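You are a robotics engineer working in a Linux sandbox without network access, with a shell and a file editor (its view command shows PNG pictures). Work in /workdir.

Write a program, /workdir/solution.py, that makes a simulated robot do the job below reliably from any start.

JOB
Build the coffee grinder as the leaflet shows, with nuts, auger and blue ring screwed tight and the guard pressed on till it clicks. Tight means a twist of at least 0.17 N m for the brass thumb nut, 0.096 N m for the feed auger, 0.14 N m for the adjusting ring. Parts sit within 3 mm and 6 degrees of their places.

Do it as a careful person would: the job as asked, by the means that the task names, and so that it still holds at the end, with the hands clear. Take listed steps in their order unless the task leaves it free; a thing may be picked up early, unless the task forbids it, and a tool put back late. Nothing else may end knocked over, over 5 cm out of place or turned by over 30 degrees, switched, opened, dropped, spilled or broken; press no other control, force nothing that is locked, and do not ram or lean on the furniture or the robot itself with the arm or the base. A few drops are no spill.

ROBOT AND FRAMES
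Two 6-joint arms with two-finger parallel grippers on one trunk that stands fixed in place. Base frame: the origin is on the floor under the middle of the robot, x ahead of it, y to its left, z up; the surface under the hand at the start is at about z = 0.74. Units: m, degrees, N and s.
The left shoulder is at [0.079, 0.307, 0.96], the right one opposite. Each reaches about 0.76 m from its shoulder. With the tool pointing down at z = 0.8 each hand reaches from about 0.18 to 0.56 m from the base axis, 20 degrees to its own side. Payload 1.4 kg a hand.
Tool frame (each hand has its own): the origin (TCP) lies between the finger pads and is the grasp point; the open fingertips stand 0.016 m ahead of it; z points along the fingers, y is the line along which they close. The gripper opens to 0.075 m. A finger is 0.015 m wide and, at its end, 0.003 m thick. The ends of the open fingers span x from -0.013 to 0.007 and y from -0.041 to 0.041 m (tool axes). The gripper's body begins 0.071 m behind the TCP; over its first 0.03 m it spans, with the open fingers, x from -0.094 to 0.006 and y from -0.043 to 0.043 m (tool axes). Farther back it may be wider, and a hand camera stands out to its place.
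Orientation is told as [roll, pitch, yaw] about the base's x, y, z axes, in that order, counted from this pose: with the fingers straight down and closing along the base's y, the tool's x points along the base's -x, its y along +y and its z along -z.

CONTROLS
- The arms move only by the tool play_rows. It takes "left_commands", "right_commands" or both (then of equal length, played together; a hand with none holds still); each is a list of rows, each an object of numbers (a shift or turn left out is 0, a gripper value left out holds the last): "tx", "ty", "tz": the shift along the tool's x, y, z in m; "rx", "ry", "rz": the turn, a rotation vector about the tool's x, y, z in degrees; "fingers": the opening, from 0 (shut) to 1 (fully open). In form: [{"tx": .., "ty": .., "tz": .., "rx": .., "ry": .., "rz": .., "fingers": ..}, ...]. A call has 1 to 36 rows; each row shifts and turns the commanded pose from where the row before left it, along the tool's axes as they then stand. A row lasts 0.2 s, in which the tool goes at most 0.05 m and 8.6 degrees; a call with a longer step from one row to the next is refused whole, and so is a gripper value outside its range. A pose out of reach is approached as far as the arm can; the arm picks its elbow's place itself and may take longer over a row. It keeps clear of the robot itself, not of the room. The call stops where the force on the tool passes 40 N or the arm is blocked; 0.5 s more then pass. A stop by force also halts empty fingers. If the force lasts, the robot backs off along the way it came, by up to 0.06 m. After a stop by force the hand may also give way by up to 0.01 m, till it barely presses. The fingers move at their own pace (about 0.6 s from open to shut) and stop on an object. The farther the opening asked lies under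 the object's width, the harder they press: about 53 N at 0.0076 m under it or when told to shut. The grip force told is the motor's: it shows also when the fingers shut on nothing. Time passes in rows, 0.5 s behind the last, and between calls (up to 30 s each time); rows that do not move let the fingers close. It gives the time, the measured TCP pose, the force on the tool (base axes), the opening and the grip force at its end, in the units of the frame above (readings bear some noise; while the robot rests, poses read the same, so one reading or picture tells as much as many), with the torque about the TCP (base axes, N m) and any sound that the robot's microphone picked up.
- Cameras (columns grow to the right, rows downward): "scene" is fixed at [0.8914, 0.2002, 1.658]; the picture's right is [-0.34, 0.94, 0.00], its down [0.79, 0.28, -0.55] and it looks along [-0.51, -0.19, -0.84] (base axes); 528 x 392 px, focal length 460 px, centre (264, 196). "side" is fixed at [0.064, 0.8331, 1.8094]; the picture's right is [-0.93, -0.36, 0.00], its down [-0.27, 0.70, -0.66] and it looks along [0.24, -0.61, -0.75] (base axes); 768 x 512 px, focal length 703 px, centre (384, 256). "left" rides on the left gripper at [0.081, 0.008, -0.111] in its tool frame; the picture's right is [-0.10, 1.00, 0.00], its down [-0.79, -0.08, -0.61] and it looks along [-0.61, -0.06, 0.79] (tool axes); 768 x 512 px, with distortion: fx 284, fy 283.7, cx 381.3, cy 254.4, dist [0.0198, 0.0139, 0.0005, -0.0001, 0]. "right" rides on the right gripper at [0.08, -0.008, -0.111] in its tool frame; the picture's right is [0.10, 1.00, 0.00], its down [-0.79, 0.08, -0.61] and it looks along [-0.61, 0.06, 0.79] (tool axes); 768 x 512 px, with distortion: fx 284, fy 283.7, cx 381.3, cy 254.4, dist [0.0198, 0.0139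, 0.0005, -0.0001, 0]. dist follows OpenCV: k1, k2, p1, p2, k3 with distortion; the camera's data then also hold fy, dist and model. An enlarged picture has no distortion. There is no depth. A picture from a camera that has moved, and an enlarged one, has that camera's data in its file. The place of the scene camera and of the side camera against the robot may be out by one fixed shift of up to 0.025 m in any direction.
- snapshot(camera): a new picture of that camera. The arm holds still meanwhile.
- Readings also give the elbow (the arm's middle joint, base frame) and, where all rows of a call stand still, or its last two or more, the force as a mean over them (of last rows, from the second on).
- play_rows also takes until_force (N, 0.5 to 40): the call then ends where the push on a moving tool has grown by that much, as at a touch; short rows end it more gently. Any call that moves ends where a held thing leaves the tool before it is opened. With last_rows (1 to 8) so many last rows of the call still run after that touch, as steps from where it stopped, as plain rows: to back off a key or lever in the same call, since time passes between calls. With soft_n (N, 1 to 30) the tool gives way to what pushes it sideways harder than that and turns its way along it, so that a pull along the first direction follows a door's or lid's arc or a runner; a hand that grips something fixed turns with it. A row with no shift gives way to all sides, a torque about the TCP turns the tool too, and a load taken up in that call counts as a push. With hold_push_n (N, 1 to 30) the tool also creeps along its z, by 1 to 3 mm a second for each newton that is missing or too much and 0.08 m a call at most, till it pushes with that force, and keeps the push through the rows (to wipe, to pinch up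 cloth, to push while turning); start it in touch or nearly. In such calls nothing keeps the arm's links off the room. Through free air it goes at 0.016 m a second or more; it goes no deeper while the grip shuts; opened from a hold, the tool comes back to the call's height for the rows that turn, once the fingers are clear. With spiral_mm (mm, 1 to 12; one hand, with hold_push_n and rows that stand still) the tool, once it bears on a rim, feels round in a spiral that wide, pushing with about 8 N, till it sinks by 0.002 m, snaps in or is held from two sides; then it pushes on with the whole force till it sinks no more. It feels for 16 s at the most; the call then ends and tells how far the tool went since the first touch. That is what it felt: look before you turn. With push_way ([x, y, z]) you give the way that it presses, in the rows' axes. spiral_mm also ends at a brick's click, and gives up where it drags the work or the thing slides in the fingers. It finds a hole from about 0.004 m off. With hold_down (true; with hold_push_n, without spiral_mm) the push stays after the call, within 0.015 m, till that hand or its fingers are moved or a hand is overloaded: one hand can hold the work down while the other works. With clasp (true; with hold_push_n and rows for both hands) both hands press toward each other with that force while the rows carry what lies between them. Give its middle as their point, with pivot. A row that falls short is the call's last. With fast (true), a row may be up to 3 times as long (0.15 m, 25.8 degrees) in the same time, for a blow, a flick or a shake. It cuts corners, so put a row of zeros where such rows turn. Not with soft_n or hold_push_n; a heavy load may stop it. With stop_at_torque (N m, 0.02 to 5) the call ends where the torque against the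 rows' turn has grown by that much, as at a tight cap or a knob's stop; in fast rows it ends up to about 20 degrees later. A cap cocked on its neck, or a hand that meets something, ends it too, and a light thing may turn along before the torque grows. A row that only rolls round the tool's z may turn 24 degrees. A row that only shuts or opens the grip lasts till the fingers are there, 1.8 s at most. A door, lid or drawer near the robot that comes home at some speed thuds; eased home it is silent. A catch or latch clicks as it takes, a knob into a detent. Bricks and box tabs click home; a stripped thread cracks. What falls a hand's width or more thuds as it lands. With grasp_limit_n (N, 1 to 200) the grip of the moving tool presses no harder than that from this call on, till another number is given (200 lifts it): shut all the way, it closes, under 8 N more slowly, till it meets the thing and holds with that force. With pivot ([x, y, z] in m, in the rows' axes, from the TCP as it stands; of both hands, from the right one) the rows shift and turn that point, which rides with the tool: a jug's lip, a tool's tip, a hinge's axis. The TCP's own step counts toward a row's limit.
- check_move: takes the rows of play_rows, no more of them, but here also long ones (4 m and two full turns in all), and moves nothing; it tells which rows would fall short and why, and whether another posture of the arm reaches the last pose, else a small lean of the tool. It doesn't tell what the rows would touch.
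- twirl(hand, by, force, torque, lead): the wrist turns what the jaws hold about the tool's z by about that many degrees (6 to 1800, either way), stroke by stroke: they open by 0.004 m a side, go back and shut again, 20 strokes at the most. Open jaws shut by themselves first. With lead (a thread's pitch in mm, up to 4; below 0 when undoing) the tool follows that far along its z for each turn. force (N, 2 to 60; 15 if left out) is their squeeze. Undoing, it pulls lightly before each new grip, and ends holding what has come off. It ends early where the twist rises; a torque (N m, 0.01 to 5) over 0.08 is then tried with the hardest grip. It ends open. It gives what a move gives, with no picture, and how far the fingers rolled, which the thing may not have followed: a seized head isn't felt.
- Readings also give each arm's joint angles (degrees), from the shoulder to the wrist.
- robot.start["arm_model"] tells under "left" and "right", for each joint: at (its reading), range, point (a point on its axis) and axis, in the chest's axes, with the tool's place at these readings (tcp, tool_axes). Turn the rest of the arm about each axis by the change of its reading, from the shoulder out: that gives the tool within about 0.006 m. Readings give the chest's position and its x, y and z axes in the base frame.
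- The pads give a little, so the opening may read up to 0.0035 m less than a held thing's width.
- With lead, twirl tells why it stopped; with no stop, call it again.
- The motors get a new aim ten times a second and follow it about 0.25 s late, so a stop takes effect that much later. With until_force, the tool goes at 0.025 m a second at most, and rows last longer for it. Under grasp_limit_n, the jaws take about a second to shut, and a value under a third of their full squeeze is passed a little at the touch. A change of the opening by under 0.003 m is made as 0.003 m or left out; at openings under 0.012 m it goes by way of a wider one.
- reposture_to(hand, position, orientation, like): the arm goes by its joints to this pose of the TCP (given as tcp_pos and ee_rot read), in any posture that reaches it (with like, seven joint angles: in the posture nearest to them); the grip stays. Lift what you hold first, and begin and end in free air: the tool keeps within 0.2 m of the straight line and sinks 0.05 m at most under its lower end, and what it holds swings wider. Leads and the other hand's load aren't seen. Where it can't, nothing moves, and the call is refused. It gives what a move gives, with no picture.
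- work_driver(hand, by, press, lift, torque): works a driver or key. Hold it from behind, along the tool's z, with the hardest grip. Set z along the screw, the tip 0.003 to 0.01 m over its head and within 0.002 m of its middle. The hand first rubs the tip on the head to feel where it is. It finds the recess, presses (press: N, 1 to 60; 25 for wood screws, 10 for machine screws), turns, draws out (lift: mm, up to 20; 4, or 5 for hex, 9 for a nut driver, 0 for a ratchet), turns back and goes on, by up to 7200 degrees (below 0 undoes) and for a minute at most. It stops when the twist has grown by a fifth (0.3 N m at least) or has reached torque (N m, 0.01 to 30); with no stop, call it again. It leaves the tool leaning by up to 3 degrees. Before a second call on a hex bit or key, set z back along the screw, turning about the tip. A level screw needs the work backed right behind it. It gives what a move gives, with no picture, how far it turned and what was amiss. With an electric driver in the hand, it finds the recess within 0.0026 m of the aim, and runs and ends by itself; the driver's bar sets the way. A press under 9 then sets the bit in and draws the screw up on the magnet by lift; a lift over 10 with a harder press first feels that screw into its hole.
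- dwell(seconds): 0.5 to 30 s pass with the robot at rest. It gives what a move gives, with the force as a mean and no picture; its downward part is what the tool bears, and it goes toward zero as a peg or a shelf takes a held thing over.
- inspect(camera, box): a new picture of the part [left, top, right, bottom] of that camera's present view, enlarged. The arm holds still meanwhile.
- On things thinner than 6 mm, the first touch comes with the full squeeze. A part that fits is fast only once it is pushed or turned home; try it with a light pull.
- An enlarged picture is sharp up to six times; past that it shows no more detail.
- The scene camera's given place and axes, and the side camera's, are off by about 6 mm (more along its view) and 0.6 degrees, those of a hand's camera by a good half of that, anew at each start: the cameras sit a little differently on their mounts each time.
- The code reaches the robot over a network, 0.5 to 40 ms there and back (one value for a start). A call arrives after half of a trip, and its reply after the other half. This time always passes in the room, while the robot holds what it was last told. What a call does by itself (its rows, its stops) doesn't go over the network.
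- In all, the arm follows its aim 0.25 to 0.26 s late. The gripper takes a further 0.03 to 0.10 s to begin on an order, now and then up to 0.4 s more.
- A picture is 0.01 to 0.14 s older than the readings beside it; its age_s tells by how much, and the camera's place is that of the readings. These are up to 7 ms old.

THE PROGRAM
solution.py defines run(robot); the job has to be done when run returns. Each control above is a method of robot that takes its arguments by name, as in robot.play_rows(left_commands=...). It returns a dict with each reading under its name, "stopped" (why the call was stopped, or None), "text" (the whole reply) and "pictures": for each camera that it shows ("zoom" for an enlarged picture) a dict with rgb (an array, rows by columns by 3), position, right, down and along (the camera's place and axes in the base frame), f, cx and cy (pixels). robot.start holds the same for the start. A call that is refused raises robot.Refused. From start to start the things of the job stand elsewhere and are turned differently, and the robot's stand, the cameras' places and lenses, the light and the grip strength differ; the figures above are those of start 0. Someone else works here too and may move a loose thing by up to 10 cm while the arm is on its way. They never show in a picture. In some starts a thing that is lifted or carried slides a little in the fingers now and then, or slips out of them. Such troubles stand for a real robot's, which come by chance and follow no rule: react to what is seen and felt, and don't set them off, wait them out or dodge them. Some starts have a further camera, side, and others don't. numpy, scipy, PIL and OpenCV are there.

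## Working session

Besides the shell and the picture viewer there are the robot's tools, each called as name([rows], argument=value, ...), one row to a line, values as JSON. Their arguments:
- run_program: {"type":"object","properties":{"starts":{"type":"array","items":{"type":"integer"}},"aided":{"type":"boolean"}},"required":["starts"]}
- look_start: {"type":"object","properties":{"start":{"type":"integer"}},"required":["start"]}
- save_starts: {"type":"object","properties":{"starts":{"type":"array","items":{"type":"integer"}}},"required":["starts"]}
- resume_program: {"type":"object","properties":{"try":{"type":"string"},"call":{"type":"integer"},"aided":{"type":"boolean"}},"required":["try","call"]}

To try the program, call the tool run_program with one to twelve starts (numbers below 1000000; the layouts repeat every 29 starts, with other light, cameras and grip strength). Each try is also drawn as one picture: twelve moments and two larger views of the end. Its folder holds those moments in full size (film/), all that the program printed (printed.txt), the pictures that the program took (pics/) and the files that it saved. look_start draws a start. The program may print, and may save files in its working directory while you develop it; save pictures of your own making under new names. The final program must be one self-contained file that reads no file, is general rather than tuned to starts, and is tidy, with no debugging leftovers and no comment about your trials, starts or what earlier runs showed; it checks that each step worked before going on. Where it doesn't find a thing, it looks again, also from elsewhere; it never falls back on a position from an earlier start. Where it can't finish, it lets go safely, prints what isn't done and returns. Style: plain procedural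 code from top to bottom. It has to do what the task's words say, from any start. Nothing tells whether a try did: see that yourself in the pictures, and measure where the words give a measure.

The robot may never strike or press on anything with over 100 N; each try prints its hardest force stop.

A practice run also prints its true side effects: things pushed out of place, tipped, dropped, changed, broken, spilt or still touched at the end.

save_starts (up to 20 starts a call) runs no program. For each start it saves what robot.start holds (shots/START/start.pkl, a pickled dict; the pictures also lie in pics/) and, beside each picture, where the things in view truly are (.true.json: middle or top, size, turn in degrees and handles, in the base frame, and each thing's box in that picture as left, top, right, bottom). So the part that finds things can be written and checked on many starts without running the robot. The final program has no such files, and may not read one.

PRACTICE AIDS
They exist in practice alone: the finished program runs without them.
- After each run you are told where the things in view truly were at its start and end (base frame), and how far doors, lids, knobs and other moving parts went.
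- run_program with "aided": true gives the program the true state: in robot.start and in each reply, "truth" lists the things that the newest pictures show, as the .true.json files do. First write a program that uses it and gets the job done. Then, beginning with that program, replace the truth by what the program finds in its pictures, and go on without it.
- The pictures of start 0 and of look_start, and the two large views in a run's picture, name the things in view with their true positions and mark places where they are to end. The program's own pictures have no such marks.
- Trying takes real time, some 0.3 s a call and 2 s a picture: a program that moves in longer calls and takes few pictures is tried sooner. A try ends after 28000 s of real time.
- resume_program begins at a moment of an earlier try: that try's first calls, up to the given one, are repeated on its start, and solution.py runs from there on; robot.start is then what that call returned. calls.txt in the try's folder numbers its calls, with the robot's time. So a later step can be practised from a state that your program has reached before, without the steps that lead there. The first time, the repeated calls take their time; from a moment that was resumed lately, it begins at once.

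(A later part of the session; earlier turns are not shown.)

```bash
cd /workdir; cat src/36_parts.py src/50_plan.py
```

```text
# ---------------------------------------------------------------- the grinder (sizes in mm, z up from each part's foot)

POSTS = (90, 210, 330)
STUDS = (0, 180)


def kind(name, colour, solids, seats=(), grips=(), entry=0, folds=0, tilts=(), squeeze=20):
    """seats: (radius, angle, height) on the base; grips: (x, y, z, width); entry: how far it slides to its seat;
    folds: in how many turns it fits, 0 for any; tilts: how it may lie; colour: see colour_of."""
    hull = np.concatenate([carried(solid.pose, skin(solid)) for solid in solids])
    height = hull[:, 2].max()
    return Record(name=name, solids=solids, hull=hull, height=height, radius=np.hypot(*hull[:, :2].T).max(),
                  middle=UP * height / 2, entry=entry * MM, folds=folds, grips=np.array(grips) * MM, tilts=tilts,
                  colour=np.array(colour), outlines={}, tight=0, push=0,
                  spins=np.arange(5 if solids[-1].shape == "coil" else 1) * 72 * DEG, squeeze=squeeze,
                  seats=[frame(None, (level(angle * DEG) * radius + UP * z) * MM) for radius, angle, z in seats])


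TRAY = kind("board", (0, 0.35, -0.45), [block((-145, 145), (-135, 135), (0, 8), edges="t")], folds=2)

PEG = kind("peg", (0, 0.35, -0.45), [tube(2.5, 0, 0, 6)])
REST = kind("rest", (0, 0.35, -0.45), [block((-4, 4), (-12, 12), (0, 7)), tube(3.5, 0, 7, 11)])
BOARD_FITTINGS = ([(PEG, -110, y) for y in (-105, -60, -15)], [(REST, -100, 15), (REST, -10, -95), (REST, -20, -15)])

BASE = kind("grinder base", (0, 0, 0), [
    block((-95, 95), (-70, 70), (0, 12)), tube(36, 33, 12, 28, edges="tis"), tube(33, 0, 12, 16, edges=""),
    tube(9, 0, 16, 17, edges="t"), tube(4, 0, 17, 76.8, edges="s"), tube(4, 0, 76.8, 78, top=2.9, edges="t"),
    tube(15, 0, 13.5, 72, at=(0, 52, 27), lying=True, edges="bs"),
    tube(11, 0, -28.5, 13.5, at=(0, 52, 27), lying=True, edges="bs"),
    *[solid for spin in STUDS for solid in (
        tube(8, 0, 12, 28, at=(68, 0, 0), spin=spin, edges="tbs"), block((35, 61), (-2, 2), (12, 26), spin, "t"),
        tube(3, 0, 28, 42.3, at=(68, 0, 0), spin=spin, edges="s"),
        tube(3, 0, 42.3, 43.3, top=2, at=(68, 0, 0), spin=spin, edges="t"))]], grips=[(0, 0, 55, 8)], folds=1, squeeze=60)

GEAR = kind("drive gear", (0.2, 0.06, 0.06), [tube(30, 0, 0, 10), tube(10, 4.6, 10, 19, edges="tis")],
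            [(0, 0, 17)], [(0, 0, 16, 20)], 61, tilts=[13])

CHAMBER = kind("grinding chamber", (-1.47, 0.14, 0.03), [
    tube(36, 10, 0, 3.8), tube(29.8, 27.3, 3.8, 25.5, edges="tis"), tube(27.3, 16.5, 3.8, 10.5, edges="i"),
    block((-11, 11), (-54, -28), (9, 21)),
    *[solid for spin in STUDS for solid in (
        block((35, 59), (-8, 8), (0, 3.8), spin, "tb"), tube(11, 3.75, 0, 3.8, at=(68, 0, 0), spin=spin))],
    *[solid for spin in POSTS for solid in (
        block((28, 45), (-7, 7), (21, 25.4), spin), tube(2.5, 0, 25.4, 47.6, at=(38, 0, 0), spin=spin, edges="s"),
        tube(2.5, 0, 47.6, 48.7, top=1.5, at=(38, 0, 0), spin=spin, edges="t"))]],
    [(0, 0, 28)], [(0, 0, 22, 59.6), (0, -44, 17, 22), *[(*level(spin * DEG)[:2] * 38, 37, 5) for spin in POSTS]], 15.3, 1, squeeze=35)

NUT = kind("brass thumb nut", (-0.55, 0.34, -0.7), [tube(12.2, 3.3, 4, 15), tube(7.3, 3.3, 0, 4, edges="bsu")],
           [(68, spin, 31.8) for spin in STUDS], [(0, 0, 10, 24.4)], 11.5, tilts=[20, 48, 90, 180])

WASHER = kind("felt washer", (0.02, 0.15, -0.15), [tube(15, 4.8, 0, 5)], [(0, 0, 36)], [(0, 0, 3, 30)], 42)

PADDLE = kind("paddle wheel", (-0.32, -0.53, -0.39), [tube(25, 0, 0, 2.6), tube(9, 4.7, 2.6, 8, edges="i")],
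              [(0, 0, 41)], [(0, 0, 2, 50)], 37)

CONE = kind("cone burr", (-0.4, 0.1, -0.03), [tube(16.3, 0, 0, 5.6, edges="bs"), tube(16.9, 4.5, 5.6, 17.6, top=10, edges="tbis")],
            [(0, 0, 49)], [(0, 0, 5, 34)], 29, tilts=[20])

AUGER = kind("feed auger", (0.05, 0.08, 0.01), [
    tube(7.7, 4.2, 0, 10, edges="bsu"), tube(7.7, 0, 10, 19.8, edges="s"), tube(7.7, 0, 19.8, 22.1, top=5.6, edges="tbs"),
    coil(7.9, 2.9, 2, 18.5, 5)], [(0, 0, 66.7)], [(0, 0, 13, 18.5)], 11.3, tilts=[90])

SPRING = kind("short spring", (-0.37, 0.16, -0.05), [tube(5, 3.3, 0, 14)], [(38, spin, 53.6) for spin in POSTS], [(0, 0, 12, 10)], 23.1, tilts=[90])

CARRIER = kind("burr carrier", (-0.9, 0.15, 0.01), [
    tube(26, 22, 0, 18), tube(25, 22, 18, 22.4, edges="ti"), tube(22, 18.7, 0, 3, edges="iu"),
    *[solid for spin in POSTS for solid in (
        block((25, 33), (-5, 5), (13.5, 18), spin, "tb"),
        tube(7.5, 3.05, 13.5, 18, at=(38, 0, 0), spin=spin, edges="tbisu"))]],
    [(0, 0, 54.3)], [(0, 0, 17, 52)], 8.9, 3)

BURR = kind("ring burr", (-0.47, 0.24, -0.14), [tube(21.4, 18.5, 0, 24)], [(0, 0, 57.2)], [(0, 0, 18, 42.8)], 19.6)

RING = kind("adjusting ring", (-0.94, -0.31, 0.62), [tube(29.4, 25, 0, 16), tube(25, 18, 9.3, 11, edges="i")],
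            [(0, 0, 73.3)], [(0, 0, 12.5, 58.8)], 8.6)

GASKET = kind("hopper gasket", (-0.97, 1.0, -0.25), [tube(24.5, 17.8, 0, 10)], [(0, 0, 83.8)], [(0, 0, 8.5, 49)], 5.5, squeeze=6)

GUARD = kind("finger guard", (-1.45, 0.18, 0), [tube(29, 19.5, 0, 7.5), tube(8, 0, 4, 19.5, edges="ts"),
                              tube(8, 0, 19.5, 23.5, top=4.5, edges="t")], [(0, 0, 90.3)], [(0, 0, 16, 16)], 6)

# Threads: the twist that counts as tight (N m), the pitch, and the grip (N) while running down.
for part, tight, pitch, stroke_grip in ((NUT, 0.17, 1, 8), (AUGER, 0.096, 1.25, 10), (RING, 0.14, 2, 6)):
    part.tight, part.pitch, part.stroke_grip = tight, pitch * MM, stroke_grip

# Where the fingertips press a part home: the radius and the height on it, and the most force (N).
for part, radius, height, force in ((GEAR, 8, 19, 8), (CHAMBER, 28.5, 25.5, 10), (WASHER, 8, 5, 6), (PADDLE, 8, 8, 6),
                                    (CONE, 8, 17.6, 8), (CARRIER, 23.5, 22.4, 8), (BURR, 20, 24, 8), (GASKET, 21, 10, 16),
                                    (GUARD, 24, 7.5, 31)):
    part.crown, part.crown_height, part.push = radius * MM, height * MM, force

LARGE = [CHAMBER, GUARD, CARRIER, RING, GASKET, PADDLE, GEAR, BURR]
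SMALL = [NUT, CONE, WASHER, AUGER, SPRING]
LEAFLET = [GEAR, CHAMBER, NUT, WASHER, PADDLE, CONE, AUGER, SPRING, CARRIER, BURR, RING, GASKET, GUARD]


# ---------------------------------------------------------------- getting about

def things():
    held = [arm.held for arm in job.arms]
    return [item for item in job.things if item not in held]


def other(arm):
    return job.arms[arm is job.arms[0]]


def floor_under(points):
    """The height of the tallest thing within a finger's length of each point."""
    floor = np.full(points.shape[:-1], BOARD + 20 * MM)
    for item in things():
        top = (item.kind.hull[::5] @ item.pose[2, :3]).max() + item.pose[2, 3]
        floor = np.maximum(floor, top - 2 * np.maximum(flat_length(points - centre_of(item)) - item.kind.radius - 0.03, 0))
    return floor


def hand_points(arm, pose):
    points = gripper_corners(arm.opening)
    if arm.held:
        points = np.concatenate([points, carried(arm.held.grasp, arm.held.kind.hull[::15])])
    return carried(pose, points)


def headroom(arm, pose):
    points = hand_points(arm, pose)
    return np.min(points[:, 2] - floor_under(points))


def arm_points(arm, joints):
    pose, points, _ = chain(arm, joints)
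    return np.concatenate([hand_points(arm, pose), points[3:], [(points[2] + points[3]) / 2]])


def arms_apart(arm, joints, rival_joints):
    return np.linalg.norm(arm_points(arm, joints)[:, None] - arm_points(other(arm), rival_joints), axis=-1).min()


def park(arm):
    travel(arm, tool_pose([0.25, arm.side * 0.42, 0.95], 0), polite=False, pace=2)


def travel(arm, goal, opening=None, polite=True, pace=1):
    """Goes to a pose by the joints, with the shoulder raising the hand over all that lies between."""
    start, end = true_joints(arm), nearest_joints(arm, [goal])[0]
    path = np.linspace(start, end, 9)
    for joints in path:
        for _ in range(8):
            pose, points, _ = chain(arm, joints)
            missing = 18 * MM - headroom(arm, pose)
            if missing < 2 * MM:
                break
            joints[1] -= missing / flat_length(pose[:3, 3] - points[1])
    if polite and min(arms_apart(arm, joints, true_joints(other(arm))) for joints in [*path, end]) < 0.09:
        park(other(arm))
    follow(arm, [*path, end], opening, learn=True, pace=pace)


def descend_to(arm, goal, opening=None):
    """Travels to a pose that lies among other things, the last of the way straight down."""
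    missing = 18 * MM - headroom(arm, goal)
    travel(arm, shifted(goal, UP * missing * (missing > 6 * MM)), opening, pace=2 - 0.5 * bool(arm.held))
    if missing > 6 * MM:
        follow(arm, nearest_joints(arm, [shifted(goal, UP * height) for height in np.linspace(missing, 0, 5)[1:]]), learn=True)


def viewpoint(arm, point, yaw, distance, leans=(20, 30, 10, 40, 0, 50)):
    """A pose with the fingers pointing at point, as nearly along yaw (from the arm's own bearing) as can be had."""
    for extra in (0, 0.04, 0.09):
        for share in (1, 0.7, 0.4, 0):
            for lean in leans:
                pose = tool_pose(point, bearing(arm, point) + share * yaw, lean * DEG) @ frame(None, -UP * (distance + extra))
                if postures(arm, pose)[1] > 0 and headroom(arm, pose) > 10 * MM:
                    return pose
    raise Failed("the %s hand finds no place to look from" % arm.name)


# ---------------------------------------------------------------- choosing grasps

SPINS = np.arange(0, 360, 5) * DEG
LEANS = np.arange(-180, 180, 5) * DEG
GRASP_TURNS = np.array([[tool_pose([0, 0, 0], spin, lean) for lean in LEANS] for spin in SPINS])
BITES = (7 * MM, 5 * MM, 3 * MM, 1.5 * MM)
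SPARE = 9 * MM
HOVER = 5 * MM


def grasp_table(kind):
    """Tool poses in a part's axes by grip, spin and lean; each grip's width and how little it is liked."""
    table, widths, dislike = [], [], []
    for rank, grip in enumerate(kind.grips):
        for bite in BITES:
            table.append(GRASP_TURNS.copy())
            table[-1][..., :3, 3] = grip[:3] - GRASP_TURNS[..., :3, 2] * (TIP - bite)
            widths.append(grip[3])
            dislike.append(2 * min(rank, 2) + 4 * MM / bite)
    return np.array(table), widths, np.array(dislike)


def strain(arm, poses, width, rise, margin=0.0):
    """What it costs to stand at each pose and to rise from it; infinite where that can't be done."""
    cost = np.full(poses.shape[:-2], np.inf)
    down = poses[..., 2, 2] < -0.4
    poses = poses[down]
    lowest = (poses[:, 2, :3] @ gripper_corners(width + SPARE).T + poses[:, 2, 3:]
             - np.tile([0, 0, 2, 8, 8, 8, 8, 8, 8, 8], 2) * MM).min(1)
    joints, room = postures(arm, poses)
    room = np.minimum(room, postures(arm, frame(None, UP * rise) @ poses)[1]) - margin
    lowest -= np.where(beside_boards(poses[:, :3, 3] + poses[:, :3, 2] * TIP) < -6 * MM, BOARD, TABLE)
    lean = np.arccos(np.clip(-poses[:, 2, 2], -1, 1))
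    own = (lean / (30 * DEG)) ** 2 + (lean / (12 * DEG) - 1.8).clip(0, 1.6) ** 2 + ((joints[:, 4] - np.pi / 2) / (25 * DEG)) ** 2
    own += (joints[:, 5] / (80 * DEG)) ** 2 + 1.5 * np.exp(-room.clip(0) / (8 * DEG)) + 0.8 * poses[:, 2, 0]
    cost[down] = np.where((room > 0) & (lowest > 0.5 * MM), own + np.exp(-lowest.clip(0) / (2 * MM)), np.inf)
    return cost


def cloud_near(point, skip):
    clouds = [carried(item.pose, item.kind.hull) for item in things() + job.fittings
              if item is not skip and flat_length(centre_of(item) - point) < 0.16 + item.kind.radius]
    rim = grid(point - 0.05, point + 0.05, 3 * MM, BOARD - 1 * MM).reshape(-1, 3)
    rim = rim[np.abs(beside_boards(rim) + 4 * MM) < 4 * MM]
    cloud = np.concatenate(clouds + [rim, job.clutter[flat_length(job.clutter - point) < 0.16], [UP * 9]])
    return cloud[(flat_length(cloud - point) < 0.06) | (np.arange(len(cloud)) % 3 == 0)]


def room_at(pose, opening, cloud):
    return clearance([gripper(pose, opening)], cloud).min()


def cramp(pose, width, cloud, own):
    """What the nearness of other things adds to a pick's cost."""
    room = np.inf
    for rise, spare in ((0, SPARE), (0, 2 * MM), (8 * MM, SPARE), (22 * MM, SPARE)):
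        at = shifted(pose, UP * rise)
        room = min(room, room_at(at, width + spare, own) + (1 if rise or spare == SPARE else 4) * MM)
        if room > 1.5 * MM:
            room = min(room, room_at(at, width + spare, cloud))
        if room < 1.5 * MM:
            return np.inf
    return 3 * np.exp(-(room - 1.5 * MM) / (1.5 * MM))


def stop_height(pose, width, cloud, most):
    """How far above its seat a part has to be let go for the fingers to keep clear."""
    def clear(stop):
        return all(room_at(shifted(pose, UP * (stop + rise)), width + spare, cloud) > 1 * MM
                   for rise, spare in ((0, 5 * MM), (0, 0), (6 * MM, 5 * MM), (20 * MM, 5 * MM)))

    if clear(0):
        return 0.0
    if most <= 0 or not clear(most):
        return np.inf
    low, high = 0.0, most
    while high - low > 0.7 * MM:
        low, high = (low, (low + high) / 2) if clear((low + high) / 2) else ((low + high) / 2, high)
    return high


def plan_with(arm, item, goal, entry, slants, bound):
    """The arm's best way to take a thing to goal, which it may reach turned as its folds allow, and slanted."""
    kind, folds = item.kind, item.kind.folds or len(SPINS)
    table, widths, dislike = grasp_table(kind)
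    picks, places = item.pose @ table, goal @ table
    pick = np.array([strain(arm, poses, width, 30 * MM) for poses, width in zip(picks, widths)]) + dislike[:, None, None]
    if not np.isfinite(pick).any():
        return None
    place = np.array([strain(arm, poses, width, entry + 20 * MM, 3 * DEG) for poses, width in zip(places, widths)])
    for bad_arm, bad in item.refused:
        if bad_arm is arm:
            pick += 4 * (dot(picks[..., :3, 0], bad[:3, 0]) > 0.94)
    own, around, there = carried(item.pose, kind.hull), cloud_near(centre_of(item), item), cloud_near(goal[:3, 3], item)
    picked, stops, best = set(), {}, None
    for _ in range(1500):
        best_pick, best_place = [costs.reshape(len(table), folds, -1, len(LEANS)).min(1) for costs in (pick, place)]
        total = np.array([best_pick + np.roll(best_place, -step, 2) + abs(step) for step in slants])
        which, grip, spin, lean = np.unravel_index(total.argmin(), total.shape)
        if total.min() >= bound:
            break
        period, end_lean = len(SPINS) // folds, (lean + slants[which]) % len(LEANS)
        start = grip, spin + period * pick[grip, spin::period, lean].argmin(), lean
        end = grip, spin + period * place[grip, spin::period, end_lean].argmin(), end_lean
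        before = pick[start] + place[end]
        if start not in picked:
            picked.add(start)
            pick[start] += cramp(picks[start], widths[grip], around, own)
        if end not in stops and np.isfinite(pick[start]):
            stops[end] = stop_height(places[end], widths[grip], there, entry - 3 * MM)
            place[end] += 1.2 * np.sqrt(stops[end] / (20 * MM))
        cost = total.min() + pick[start] + place[end] - before
        if cost < bound:
            bound = cost - 0.8
            best = Record(arm=arm, cost=cost, pick=picks[start], place=places[end], width=widths[grip],
                          stop=stops[end], grasp=inverse(table[start]))
    return best


def plan(item, goal, entry=0.0, slants=(0,)):
    best = None
    for arm in sorted(job.arms, key=lambda arm: span(arm, centre_of(item))):
        if max(span(arm, centre_of(item)), span(arm, goal[:3, 3])) < 0.7 + item.kind.radius / 2:
            best = plan_with(arm, item, goal, entry, slants, best.cost if best else np.inf) or best
    return best


def free_room(skip, zone=None):
    """A map of the distance to the nearest other thing, and one of the distance to a step or the edge of the work area."""
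    taken = np.zeros(job.table.shape, bool) if zone is None else zone.copy()
    for item in things() + job.fittings:
        if item is not skip:
            taken[cell_of(carried(item.pose, item.kind.hull))] = True
    beside = beside_boards(job.cells)
    even = (beside < 0) | ((beside > 4 * MM) & between_boards(job.cells) & (cv2.erode(job.table, np.ones((25, 25))) > 0))
    return [cv2.distanceTransform(np.uint8(mask), cv2.DIST_L2, 5) * 4 * MM for mask in (~taken, even)]


def cell_of(points):
    index = np.int32(np.rint((points - job.cells[0, 0])[..., :2] / (4 * MM)))
    return tuple(np.moveaxis(np.clip(index, 0, np.array(job.table.shape) - 1), -1, 0))


def free_places(item, zone=None):
    """Poses in which a part could be set down: handy for either hand or for both. One that stands on its head is laid down."""
    kind, cells = item.kind, job.cells[::2, ::2].reshape(-1, 3)
    gap, even = free_room(item, zone)
    cells = cells[(gap[cell_of(cells)] > 14 * MM) & (even[cell_of(cells)] > 10 * MM)]
    spans = [np.maximum(flat_length(cells - arm.square[0]), 0.34) for arm in job.arms]
    turns = [turn(UP * yaw * DEG) for yaw in {0: [0], 1: range(0, 360, 45), 3: (0, 40, 80)}[kind.folds]]
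    if slant(item.pose) > 130 * DEG:
        turns = [turn(UP * yaw * DEG) @ turn([0, np.pi / 2, 0]) for yaw in range(0, 360, 45)]
    poses = []
    for rotation in turns:
        hull = (kind.hull - kind.middle) @ rotation.T
        foot = hull[hull[:, 2] < hull[:, 2].min() + 0.5 * MM]
        room = gap[cell_of(cells[:, None] + hull[::len(hull) // 60 + 1])].min(1)
        fits = (room > 11 * MM) & (even[cell_of(cells[:, None] + foot[::len(foot) // 30 + 1])].min(1) > 7 * MM)
        dislike = 2.5 * np.maximum(30 * MM - room, 0) + 0.1 * flat_length(cells - centre_of(item))
        for k in {np.argmin(np.where(fits, cost + dislike, np.inf)) for cost in (*spans, np.maximum(*spans))}:
            if fits[k]:
                middle = np.array([*cells[k, :2], ground_height(cells[k]) - hull[:, 2].min()])
                poses.append(frame(rotation, middle - rotation @ kind.middle))
    return poses


def plan_staging(item, number, bound, zone=None):
    """The best way to set a part down somewhere else first, if all in all that costs less than bound."""
    kind, best, options = item.kind, None, []
    home = item.pose
    for pose in free_places(item, zone):
        item.pose = pose
        onward = plan(item, seat_of(kind, number), kind.entry) if zone is None and slant(pose) < DEG else None
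        options.append((onward.cost if onward else 20 + 10 * min(span(arm, pose[:3, 3]) for arm in job.arms), pose))
    item.pose = home
    for onward, pose in sorted(options, key=lambda option: option[0]):
        way = plan(item, pose, slants=(-2, -1, 0, 1, 2) if slant(home) > 30 * DEG else (0,)) if onward + 1.5 < bound else None
        if way and onward + 1 + 0.3 * way.cost < bound:
            bound, best = onward + 1 + 0.3 * way.cost, way
    return best
```

```bash
cd /workdir; cat src/60_look.py; cat src/80_job.py
```

```text
# ---------------------------------------------------------------- looking

SURVEY = [(0.32, 0.44, 0.93, 10, -5, 0), (0.45, 0.48, 0.92, 75, 10, 0), (0.47, 0.42, 0.93, -20, 15, 14),
          (0.47, 0.32, 0.93, 85, 0, -10), (0.56, 0.30, 0.92, 5, 28, -10), (0.52, 0.13, 0.92, 25, 25, 5),
          (0.45, 0.20, 0.93, -90, 0, 0), (0.42, 0.04, 0.92, -45, 10, 15), (0.38, 0.08, 0.93, 50, 0, 0),
          (0.29, 0.18, 0.91, 15, -18, -10)]


def tour(arm, stray=0.0):
    """Pictures of the arm's half of the table from many sides; stray varies the viewpoints."""
    views = []
    for x, y, z, yaw, lean, roll in SURVEY:
        pose = tool_pose([x, arm.side * y, z], arm.side * yaw * DEG, lean * DEG, arm.side * roll * DEG)
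        varied = turned(shifted(pose, job.random.uniform(-stray, stray, 3) * [1, 1, 0]),
                        UP * job.random.uniform(-stray, stray) * 10, pose[:3, 3])
        travel(arm, varied if postures(arm, varied)[1] > 0 else pose, OPEN, pace=2)
        views.append(look(arm))
    park(arm)
    return views


def survey():
    """Finds the arms' true geometry, the boards, the base and the parts."""
    views = [arm.lens for arm in job.arms]
    for arm in job.arms:
        park(arm)
    for arm in job.arms:
        views += tour(arm)
        seat_camera(arm, [view for view in views if view.arm is arm])
    pairs = matched_rays(views)
    calibrate(views, pairs)
    map_ground(views)
    job.things = [job.base]
    middle = np.mean([board.pose[:3, 3] for board in job.boards], 0)
    find_base(views, [middle + [ahead, 0, 0] for ahead in (-0.03, 0.05, 0.13)], 0.045)
    find_parts(views, LARGE)
    recalibrate(views, pairs)
    find_parts(views, SMALL)
    job.fittings = [thing(kind, board.pose @ frame(None, np.array([x, y, 8]) * MM))
                    for board, fittings in zip(job.boards, BOARD_FITTINGS) for kind, x, y in fittings]


def search(kind):
    """Looks over the table again, from other viewpoints, and finds the base and all loose parts afresh."""
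    job.searches += 1
    views = [view for arm in job.arms for view in tour(arm, 0.04)]
    job.things = built()
    find_base(views, [job.base.pose[:3, 3] + [x, y, 0] for x, y in ((0, 0), (-0.06, -0.06), (-0.06, 0.06), (0.06, -0.06), (0.06, 0.06))], 0.05)
    kinds = LARGE + SMALL
    find_parts(views, sorted(kinds, key=lambda other: other is not kind) if job.searches % 2 == 0 else kinds)


def ball(centre, radius):
    return centre + unit(np.random.default_rng(0).normal(size=(60, 3))) * radius


def solids_of(items):
    return [solid for item in items for solid in placed(item.kind.solids, item.pose)]


def fine_grains(kind):
    return (2, 1.2, 0.7, 0.45) if kind.radius > 35 * MM else (1.2, 0.7, 0.4, 0.25)


def views_round(point, radius, distance):
    """Enlarged pictures of a place from two sides."""
    arm, views = min(job.arms, key=lambda arm: span(arm, point)), []
    yaws = (np.array([-40, 40]) + job.random.uniform(-12, 12)) * DEG
    for yaw in yaws[::-1] if arm.side * arm.joints[5] < 0 else yaws:
        travel(arm, viewpoint(arm, point, yaw, distance), OPEN, pace=2)
        views.append(look_at(arm, ball(point, radius)))
    return views


def study(item):
    """Looks at a loose part closely. Tells how well the pictures bear it out."""
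    return recognise(item, views_round(centre_of(item), extent(item.kind) + 16 * MM, 0.06 + 0.8 * item.kind.radius))


def study_base():
    centre = job.base.pose[:3, 3].copy()
    views = views_round(centre + UP * 30 * MM, 0.13, 0.16)
    find_base(views, [centre], 0.015)
    move_base(fit(BASE.solids, job.base.pose, views, 0.16, (1.2, 0.8), LYING_FLAT, slack=0.7 * MM).pose)


def rest_height(kind, pose):
    """How far a part's lowest point lies over the ground, or over its pegs."""
    points = carried(pose, kind.hull)
    height = np.min(points[:, 2] - ground_height(points))
    return height - 7 * MM * (kind in (WASHER, PADDLE, CONE) and height > 3.5 * MM)


def righted(kind, pose):
    """The nearest pose in which a part stands or lies on flat ground."""
    pose = turned(pose, -unit(cross(UP, pose[:3, 2])) * wrap(slant(pose), np.pi / 2), carried(pose, kind.middle))
    return shifted(pose, -UP * rest_height(kind, pose))


def recognise(item, views):
    """Finds from close pictures where a loose part is and how it lies."""
    kind, centre, grains = item.kind, centre_of(item), fine_grains(item.kind)
    scans = scan(kind, edge_patches(views, centre, extent(kind) + 10 * MM, grains[1] * MM), centre, 8 * MM)
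    poses = [item.pose]
    for tilt in (0, *kind.tilts):
        poses += [pose for _, pose in scans if abs(slant(pose) - tilt * DEG) < DEG][:2 if tilt else 1]
    best = best_fit(kind, poses, views, grains, LYING_ANYHOW, slack=0.7 * MM)
    if kind in (NUT, AUGER):
        flipped = best.pose @ turned(np.eye(4), [np.pi, 0, 0], kind.middle)
        best = best_fit(kind, [best.pose, flipped], views, grains, LYING_ANYHOW, slack=0.7 * MM)
    flat = best_fit(kind, [righted(kind, best.pose)], views, grains, RESTING, slack=0.7 * MM)
    on_edge = abs(beside_boards(carried(best.pose, kind.middle))) < kind.radius + 2 * MM
    if flat.score > best.score * (0.93 if on_edge else 0.75):
        best = flat
    item.pose, item.score = best.pose, best.score
    return rating(kind, best, views)


def fit_assembly(view, point, cover):
    """Where a picture shows the base with what is built on it."""
    solids = [solid for item in built() for solid in placed(item.kind.solids, item.seat)]
    start = frame(turn(UP * heading(job.base.pose[:, 0])), [*job.base.pose[:2, 3], TABLE])
    spread = (4 * MM, 4 * MM, 1 * MM, 0.3 * DEG, 0.3 * DEG, 2 * DEG)
    start = slid(solids, start, view, point, 0.12, 14 * MM, cover)
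    sight = point - view.pose[:3, 3]
    start = shifted(start, sight * (TABLE - start[2, 3]) / sight[2] * (sight[2] < -0.6 * norm(sight)))
    return fit(solids, start, [view], 0.16, (1.2, 0.6), spread, cover, slack=0.01 * MM)


def watch(arm, point):
    """Lets the other hand look on from its own side."""
    watcher = other(arm)
    for distance in (0.27, 0.33, 0.4):
        pose = viewpoint(watcher, point, -watcher.side * 25 * DEG, distance, (45, 35, 55, 25))
        if arms_apart(watcher, joint_path(watcher, [pose])[0], true_joints(arm)) > 0.1:
            break
    if angle_between(hand_pose(watcher)[:3, 2], point - hand_pose(watcher)[:3, 3]) > 14 * DEG or watcher.opening < 0.07:
        travel(watcher, pose, OPEN, polite=False, pace=2)


def two_views(arm, point, radius):
    """Pictures of the work by both hands, made to agree on the assembly. Tells also what covers the work in them."""
    hand = hand_pose(arm)
    cover = [gripper(hand, arm.opening)] + (placed(arm.held.kind.solids, hand @ arm.held.grasp) if arm.held else [])
    views = [look_at(eye, ball(point, radius)) for eye in (arm, other(arm))]
    for view in views:
        found = fit_assembly(view, point, cover)
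        view.score = found.score
        if view.arm is arm:
            if found.score < 0.25:
                job.base_lost = True
                raise Failed("the base isn't where it was")
            move_base(found.pose)
        else:
            change = job.base.pose @ inverse(found.pose)
            view.pose, view.hand = change @ view.pose, change @ view.hand
    return views


def sight_held(arm):
    """Finds how a part that hangs over its seat sits in the fingers, and where the seat is."""
    item, kind = arm.held, arm.held.kind
    views = two_views(arm, carried(hand_pose(arm) @ item.grasp, -UP * 12 * MM), max(kind.radius + 10 * MM, 45 * MM))
    to_tool = inverse(views[0].hand)
    local = [altered(view, pose=to_tool @ view.pose, hand=to_tool @ view.hand) for view in views]
    cover = [gripper(np.eye(4), arm.opening)] + placed(solids_of(built()), to_tool)
    spread = (2.5 * MM, 0.6 * MM, 2.5 * MM, 2 * DEG, 6 * DEG, 3 * DEG)
    sight = unit((carried(item.grasp, kind.middle) - arm.mount[:3, 3]) * [1, 0, 1])
    found = [fit(kind.solids, shifted(item.grasp, shift * MM), local, extent(kind) + kind.height / 2, fine_grains(kind), spread,
                 cover, 0.15 * MM) for shift in (0 * sight, 5 * sight, -5 * sight, 4 * UP)]
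    best = max(found, key=lambda guess: (guess.score - 0.2) * guess.count ** 0.3 * (1.2 if guess is found[0] else 1))
    item.grasp = best.pose
    return best.score


def sight_seated(arm, item, seat, expected, highest):
    """Finds how far over its seat a part stands on its pin, and how clearly the pictures show it there."""
    kind = item.kind
    spin = heading((inverse(seat) @ item.pose)[:, 0]) * bool(kind.folds)
    place, item.seat = inverse(job.base.pose) @ seat @ frame(turn(UP * spin)), None
    views = two_views(arm, seat[:3, 3] + kind.middle, max(kind.radius + 10 * MM, 45 * MM))
    cover = [gripper(hand_pose(arm), arm.opening)] + solids_of(built())
    spread, found = (0.25 * MM, 0.25 * MM, 1.5 * MM, 1.5 * DEG, 1.5 * DEG, 2 * DEG), []
    for heights in ([expected], np.arange(0, max(highest, 0) + 2.4 * MM, 2.5 * MM)):
        poses = [shifted(job.base.pose @ place, UP * height) for height in heights]
        found.append(best_fit(kind, poses, views, fine_grains(kind)[1:], spread, cover, 0.15 * MM))
    best = found[int(found[1].score > found[0].score + 0.06)]
    item.pose, item.seat = best.pose, inverse(job.base.pose) @ best.pose
    return item.seat[2, 3] - place[2, 3], best.score


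# ---------------------------------------------------------------- the job

def locate(kind, number):
    """The handiest loose part of a kind, freshly looked at."""
    for attempt in range(6):
        items = [item for item in loose() if item.kind is kind]
        if items:
            item = min(items, key=lambda item: slant(item.pose) + norm((item.pose - seat_of(kind, number))[:3, 3]))
            before = thing(kind, item.pose)
            if study(item) > 0.27 - 0.02 * attempt:
                return item
            job.lost.append(before)
        search(kind)
    raise Failed("the %s isn't found" % kind.name)


def stage(item, way):
    take(item, way)
    set_down(way.arm, way.place @ way.grasp)
    item.refused = []


def fetch(kind, number):
    """Takes a part in a grasp that suits its place, setting it down on the way where that helps."""
    for stagings in range(5):
        item = locate(kind, number)
        way = plan(item, seat_of(kind, number), kind.entry)
        cost = way.cost - 2 * stagings if way else np.inf
        detour = plan_staging(item, number, cost) if cost > 3.5 else None
        if detour:
            stage(item, detour)
        elif way:
            take(item, way)
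            return way
        else:
            break
    raise Failed("no hand can bring the %s to its place" % kind.name)


def recover():
    """Puts back what a hand still holds and gets the hands clear of the work."""
    for arm in job.arms:
        item = arm.held
        if item and item is not job.base and arm.opening > arm.grip_width - 3 * MM:
            rise(arm)
            set_down(arm, item.home)
        elif item or headroom(arm, hand_pose(arm)) < 8 * MM:
            arm.width = max(arm.width * bool(item), arm.opening)
            if item:
                let_go(arm)
                item.pose = righted(item.kind, item.pose)
            set_fingers(arm, arm.width + 5 * MM)
            withdraw(arm)


def persist(step, *arguments):
    """Tries a step again and again, clearing up after each mishap."""
    for _ in range(7):
        try:
            recover()
            if job.base_lost:
                search(BASE)
            return step(*arguments)
        except (Failed, job.robot.Refused, ValueError, IndexError, cv2.error) as mishap:
            print("Trying again:", mishap)
    raise Failed("the tries are used up")


def base_goal():
    """The spot in the lane between the boards where both arms can work on the base, and the ground it sweeps on the way."""
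    start, beside = job.base.pose[:3, 3], beside_boards(job.cells)
    inland = cv2.distanceTransform(job.table, cv2.DIST_L2, 5) * 4 * MM
    lane = (inland > 0.105) & between_boards(job.cells) & (beside < 0.2) & (job.cells[..., 0] < start[0])
    cost = sum(np.maximum(flat_length(job.cells - arm.square[0]), 0.43) for arm in job.arms) / 2
    cost += 3 * np.maximum(BASE.radius + 20 * MM - beside, 0) + 0.15 * flat_length(job.cells - start)
    best = np.unravel_index(np.where(lane, cost, np.inf).argmin(), cost.shape)
    goal = np.array([*job.cells[best][:2], TABLE])
    if not lane[best] or np.mean([max(span(arm, start), 0.45) for arm in job.arms]) < cost[best] + 0.02:
        return None, None
    along = np.clip(dot((job.cells - start)[..., :2], (goal - start)[:2]) / flat_length(goal - start) ** 2, 0, 1)
    return goal, flat_length(job.cells - start - along[..., None] * (goal - start)) < BASE.radius + 6 * MM


def drag(goal):
    """Draws the base over the table by its shaft."""
    way = plan(job.base, shifted(job.base.pose, (goal - job.base.pose[:3, 3]) * [1, 1, 0]))
    if way is None:
        return
    take(job.base, way)
    job.base_lost = True
    arm, shaft = way.arm, carried(job.base.grasp, BASE.grips[0, :3])
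    start = hand_pose(arm)
    whole = (goal - carried(start, shaft)) * [1, 1, 0]
    for _ in range(12):
        done = dot(carried(hand_pose(arm), shaft) - carried(start, shaft), unit(whole))
        if done > norm(whole) - 12 * MM:
            break
        glide(arm, shifted(start, unit(whole) * min(done + 35 * MM, norm(whole))), push=unit(whole) * 11)
    let_go(arm)
    withdraw(arm)
    job.base.pose = frame(None, [*carried(job.base.pose, BASE.grips[0, :3])[:2], TABLE])
    study_base()


def bring_base():
    """Draws the base into good reach of both arms, after clearing its way."""
    goal, zone = base_goal()
    if goal is None:
        return
    for item in sorted(loose(), key=lambda item: -item.kind.radius):
        if zone[cell_of(carried(item.pose, item.kind.hull))].any():
            if study(item) < 0.25:
                job.lost.append(thing(item.kind, item.pose))
                search(item.kind)
                raise Failed("the %s isn't where it was" % item.kind.name)
            way = plan_staging(item, 0, np.inf, zone)
            if way:
                stage(item, way)
    study_base()
    drag(goal)


def fit_part(kind, number):
    """Puts one part on, unless it is on already, and screws or presses it home."""
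    seat = seat_of(kind, number)
    on = [item for item in built() if item.kind is kind and flat_length((item.pose - seat)[:3, 3]) < 10 * MM]
    if on:
        item, height = on[0], (on[0].pose - seat)[2, 3]
    else:
        way = fetch(kind, number)
        item = way.arm.held
        height = put_on(way, number)
    tried = []
    if kind.tight:
        height = screw(item, number)
    while kind.push and len(tried) < 2 and (height > 2 * MM or kind is GUARD and not item.pressed):
        height = press(item, number, height, tried)
    if height > 3.5 * MM and kind is not SPRING or kind is GUARD and not item.pressed:
        raise Failed("the %s isn't home" % kind.name)


def start_up(robot):
    job.robot, job.random = robot, np.random.default_rng(1)
    job.arms = [make_arm(name, robot.start) for name in ("right", "left")]
    job.base = thing(BASE, np.eye(4))
    job.base.seat = np.eye(4)
    job.things, job.fittings, job.lost, job.searches = [], [], [], 0
    job.clicked, job.base_lost = False, False
    take_readings(robot.start)
    for arm in job.arms:
        arm.lens = make_view(arm, robot.start["pictures"][arm.name])
    for arm in job.arms:
        anchor(arm)


def run(robot):
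    start_up(robot)
    steps = [(kind, number) for kind in LEAFLET for number in range(len(kind.seats))]
    try:
        persist(survey)
        persist(bring_base)
        while steps:
            persist(fit_part, *steps[0])
            steps.pop(0)
    except Failed:
        print("Not done:", ", ".join(kind.name for kind, _ in steps))
    try:
        persist(lambda: [park(arm) for arm in job.arms])
    except Failed:
        print("The hands could not be parked.")
    if not steps:
        print("The grinder is built.")
```

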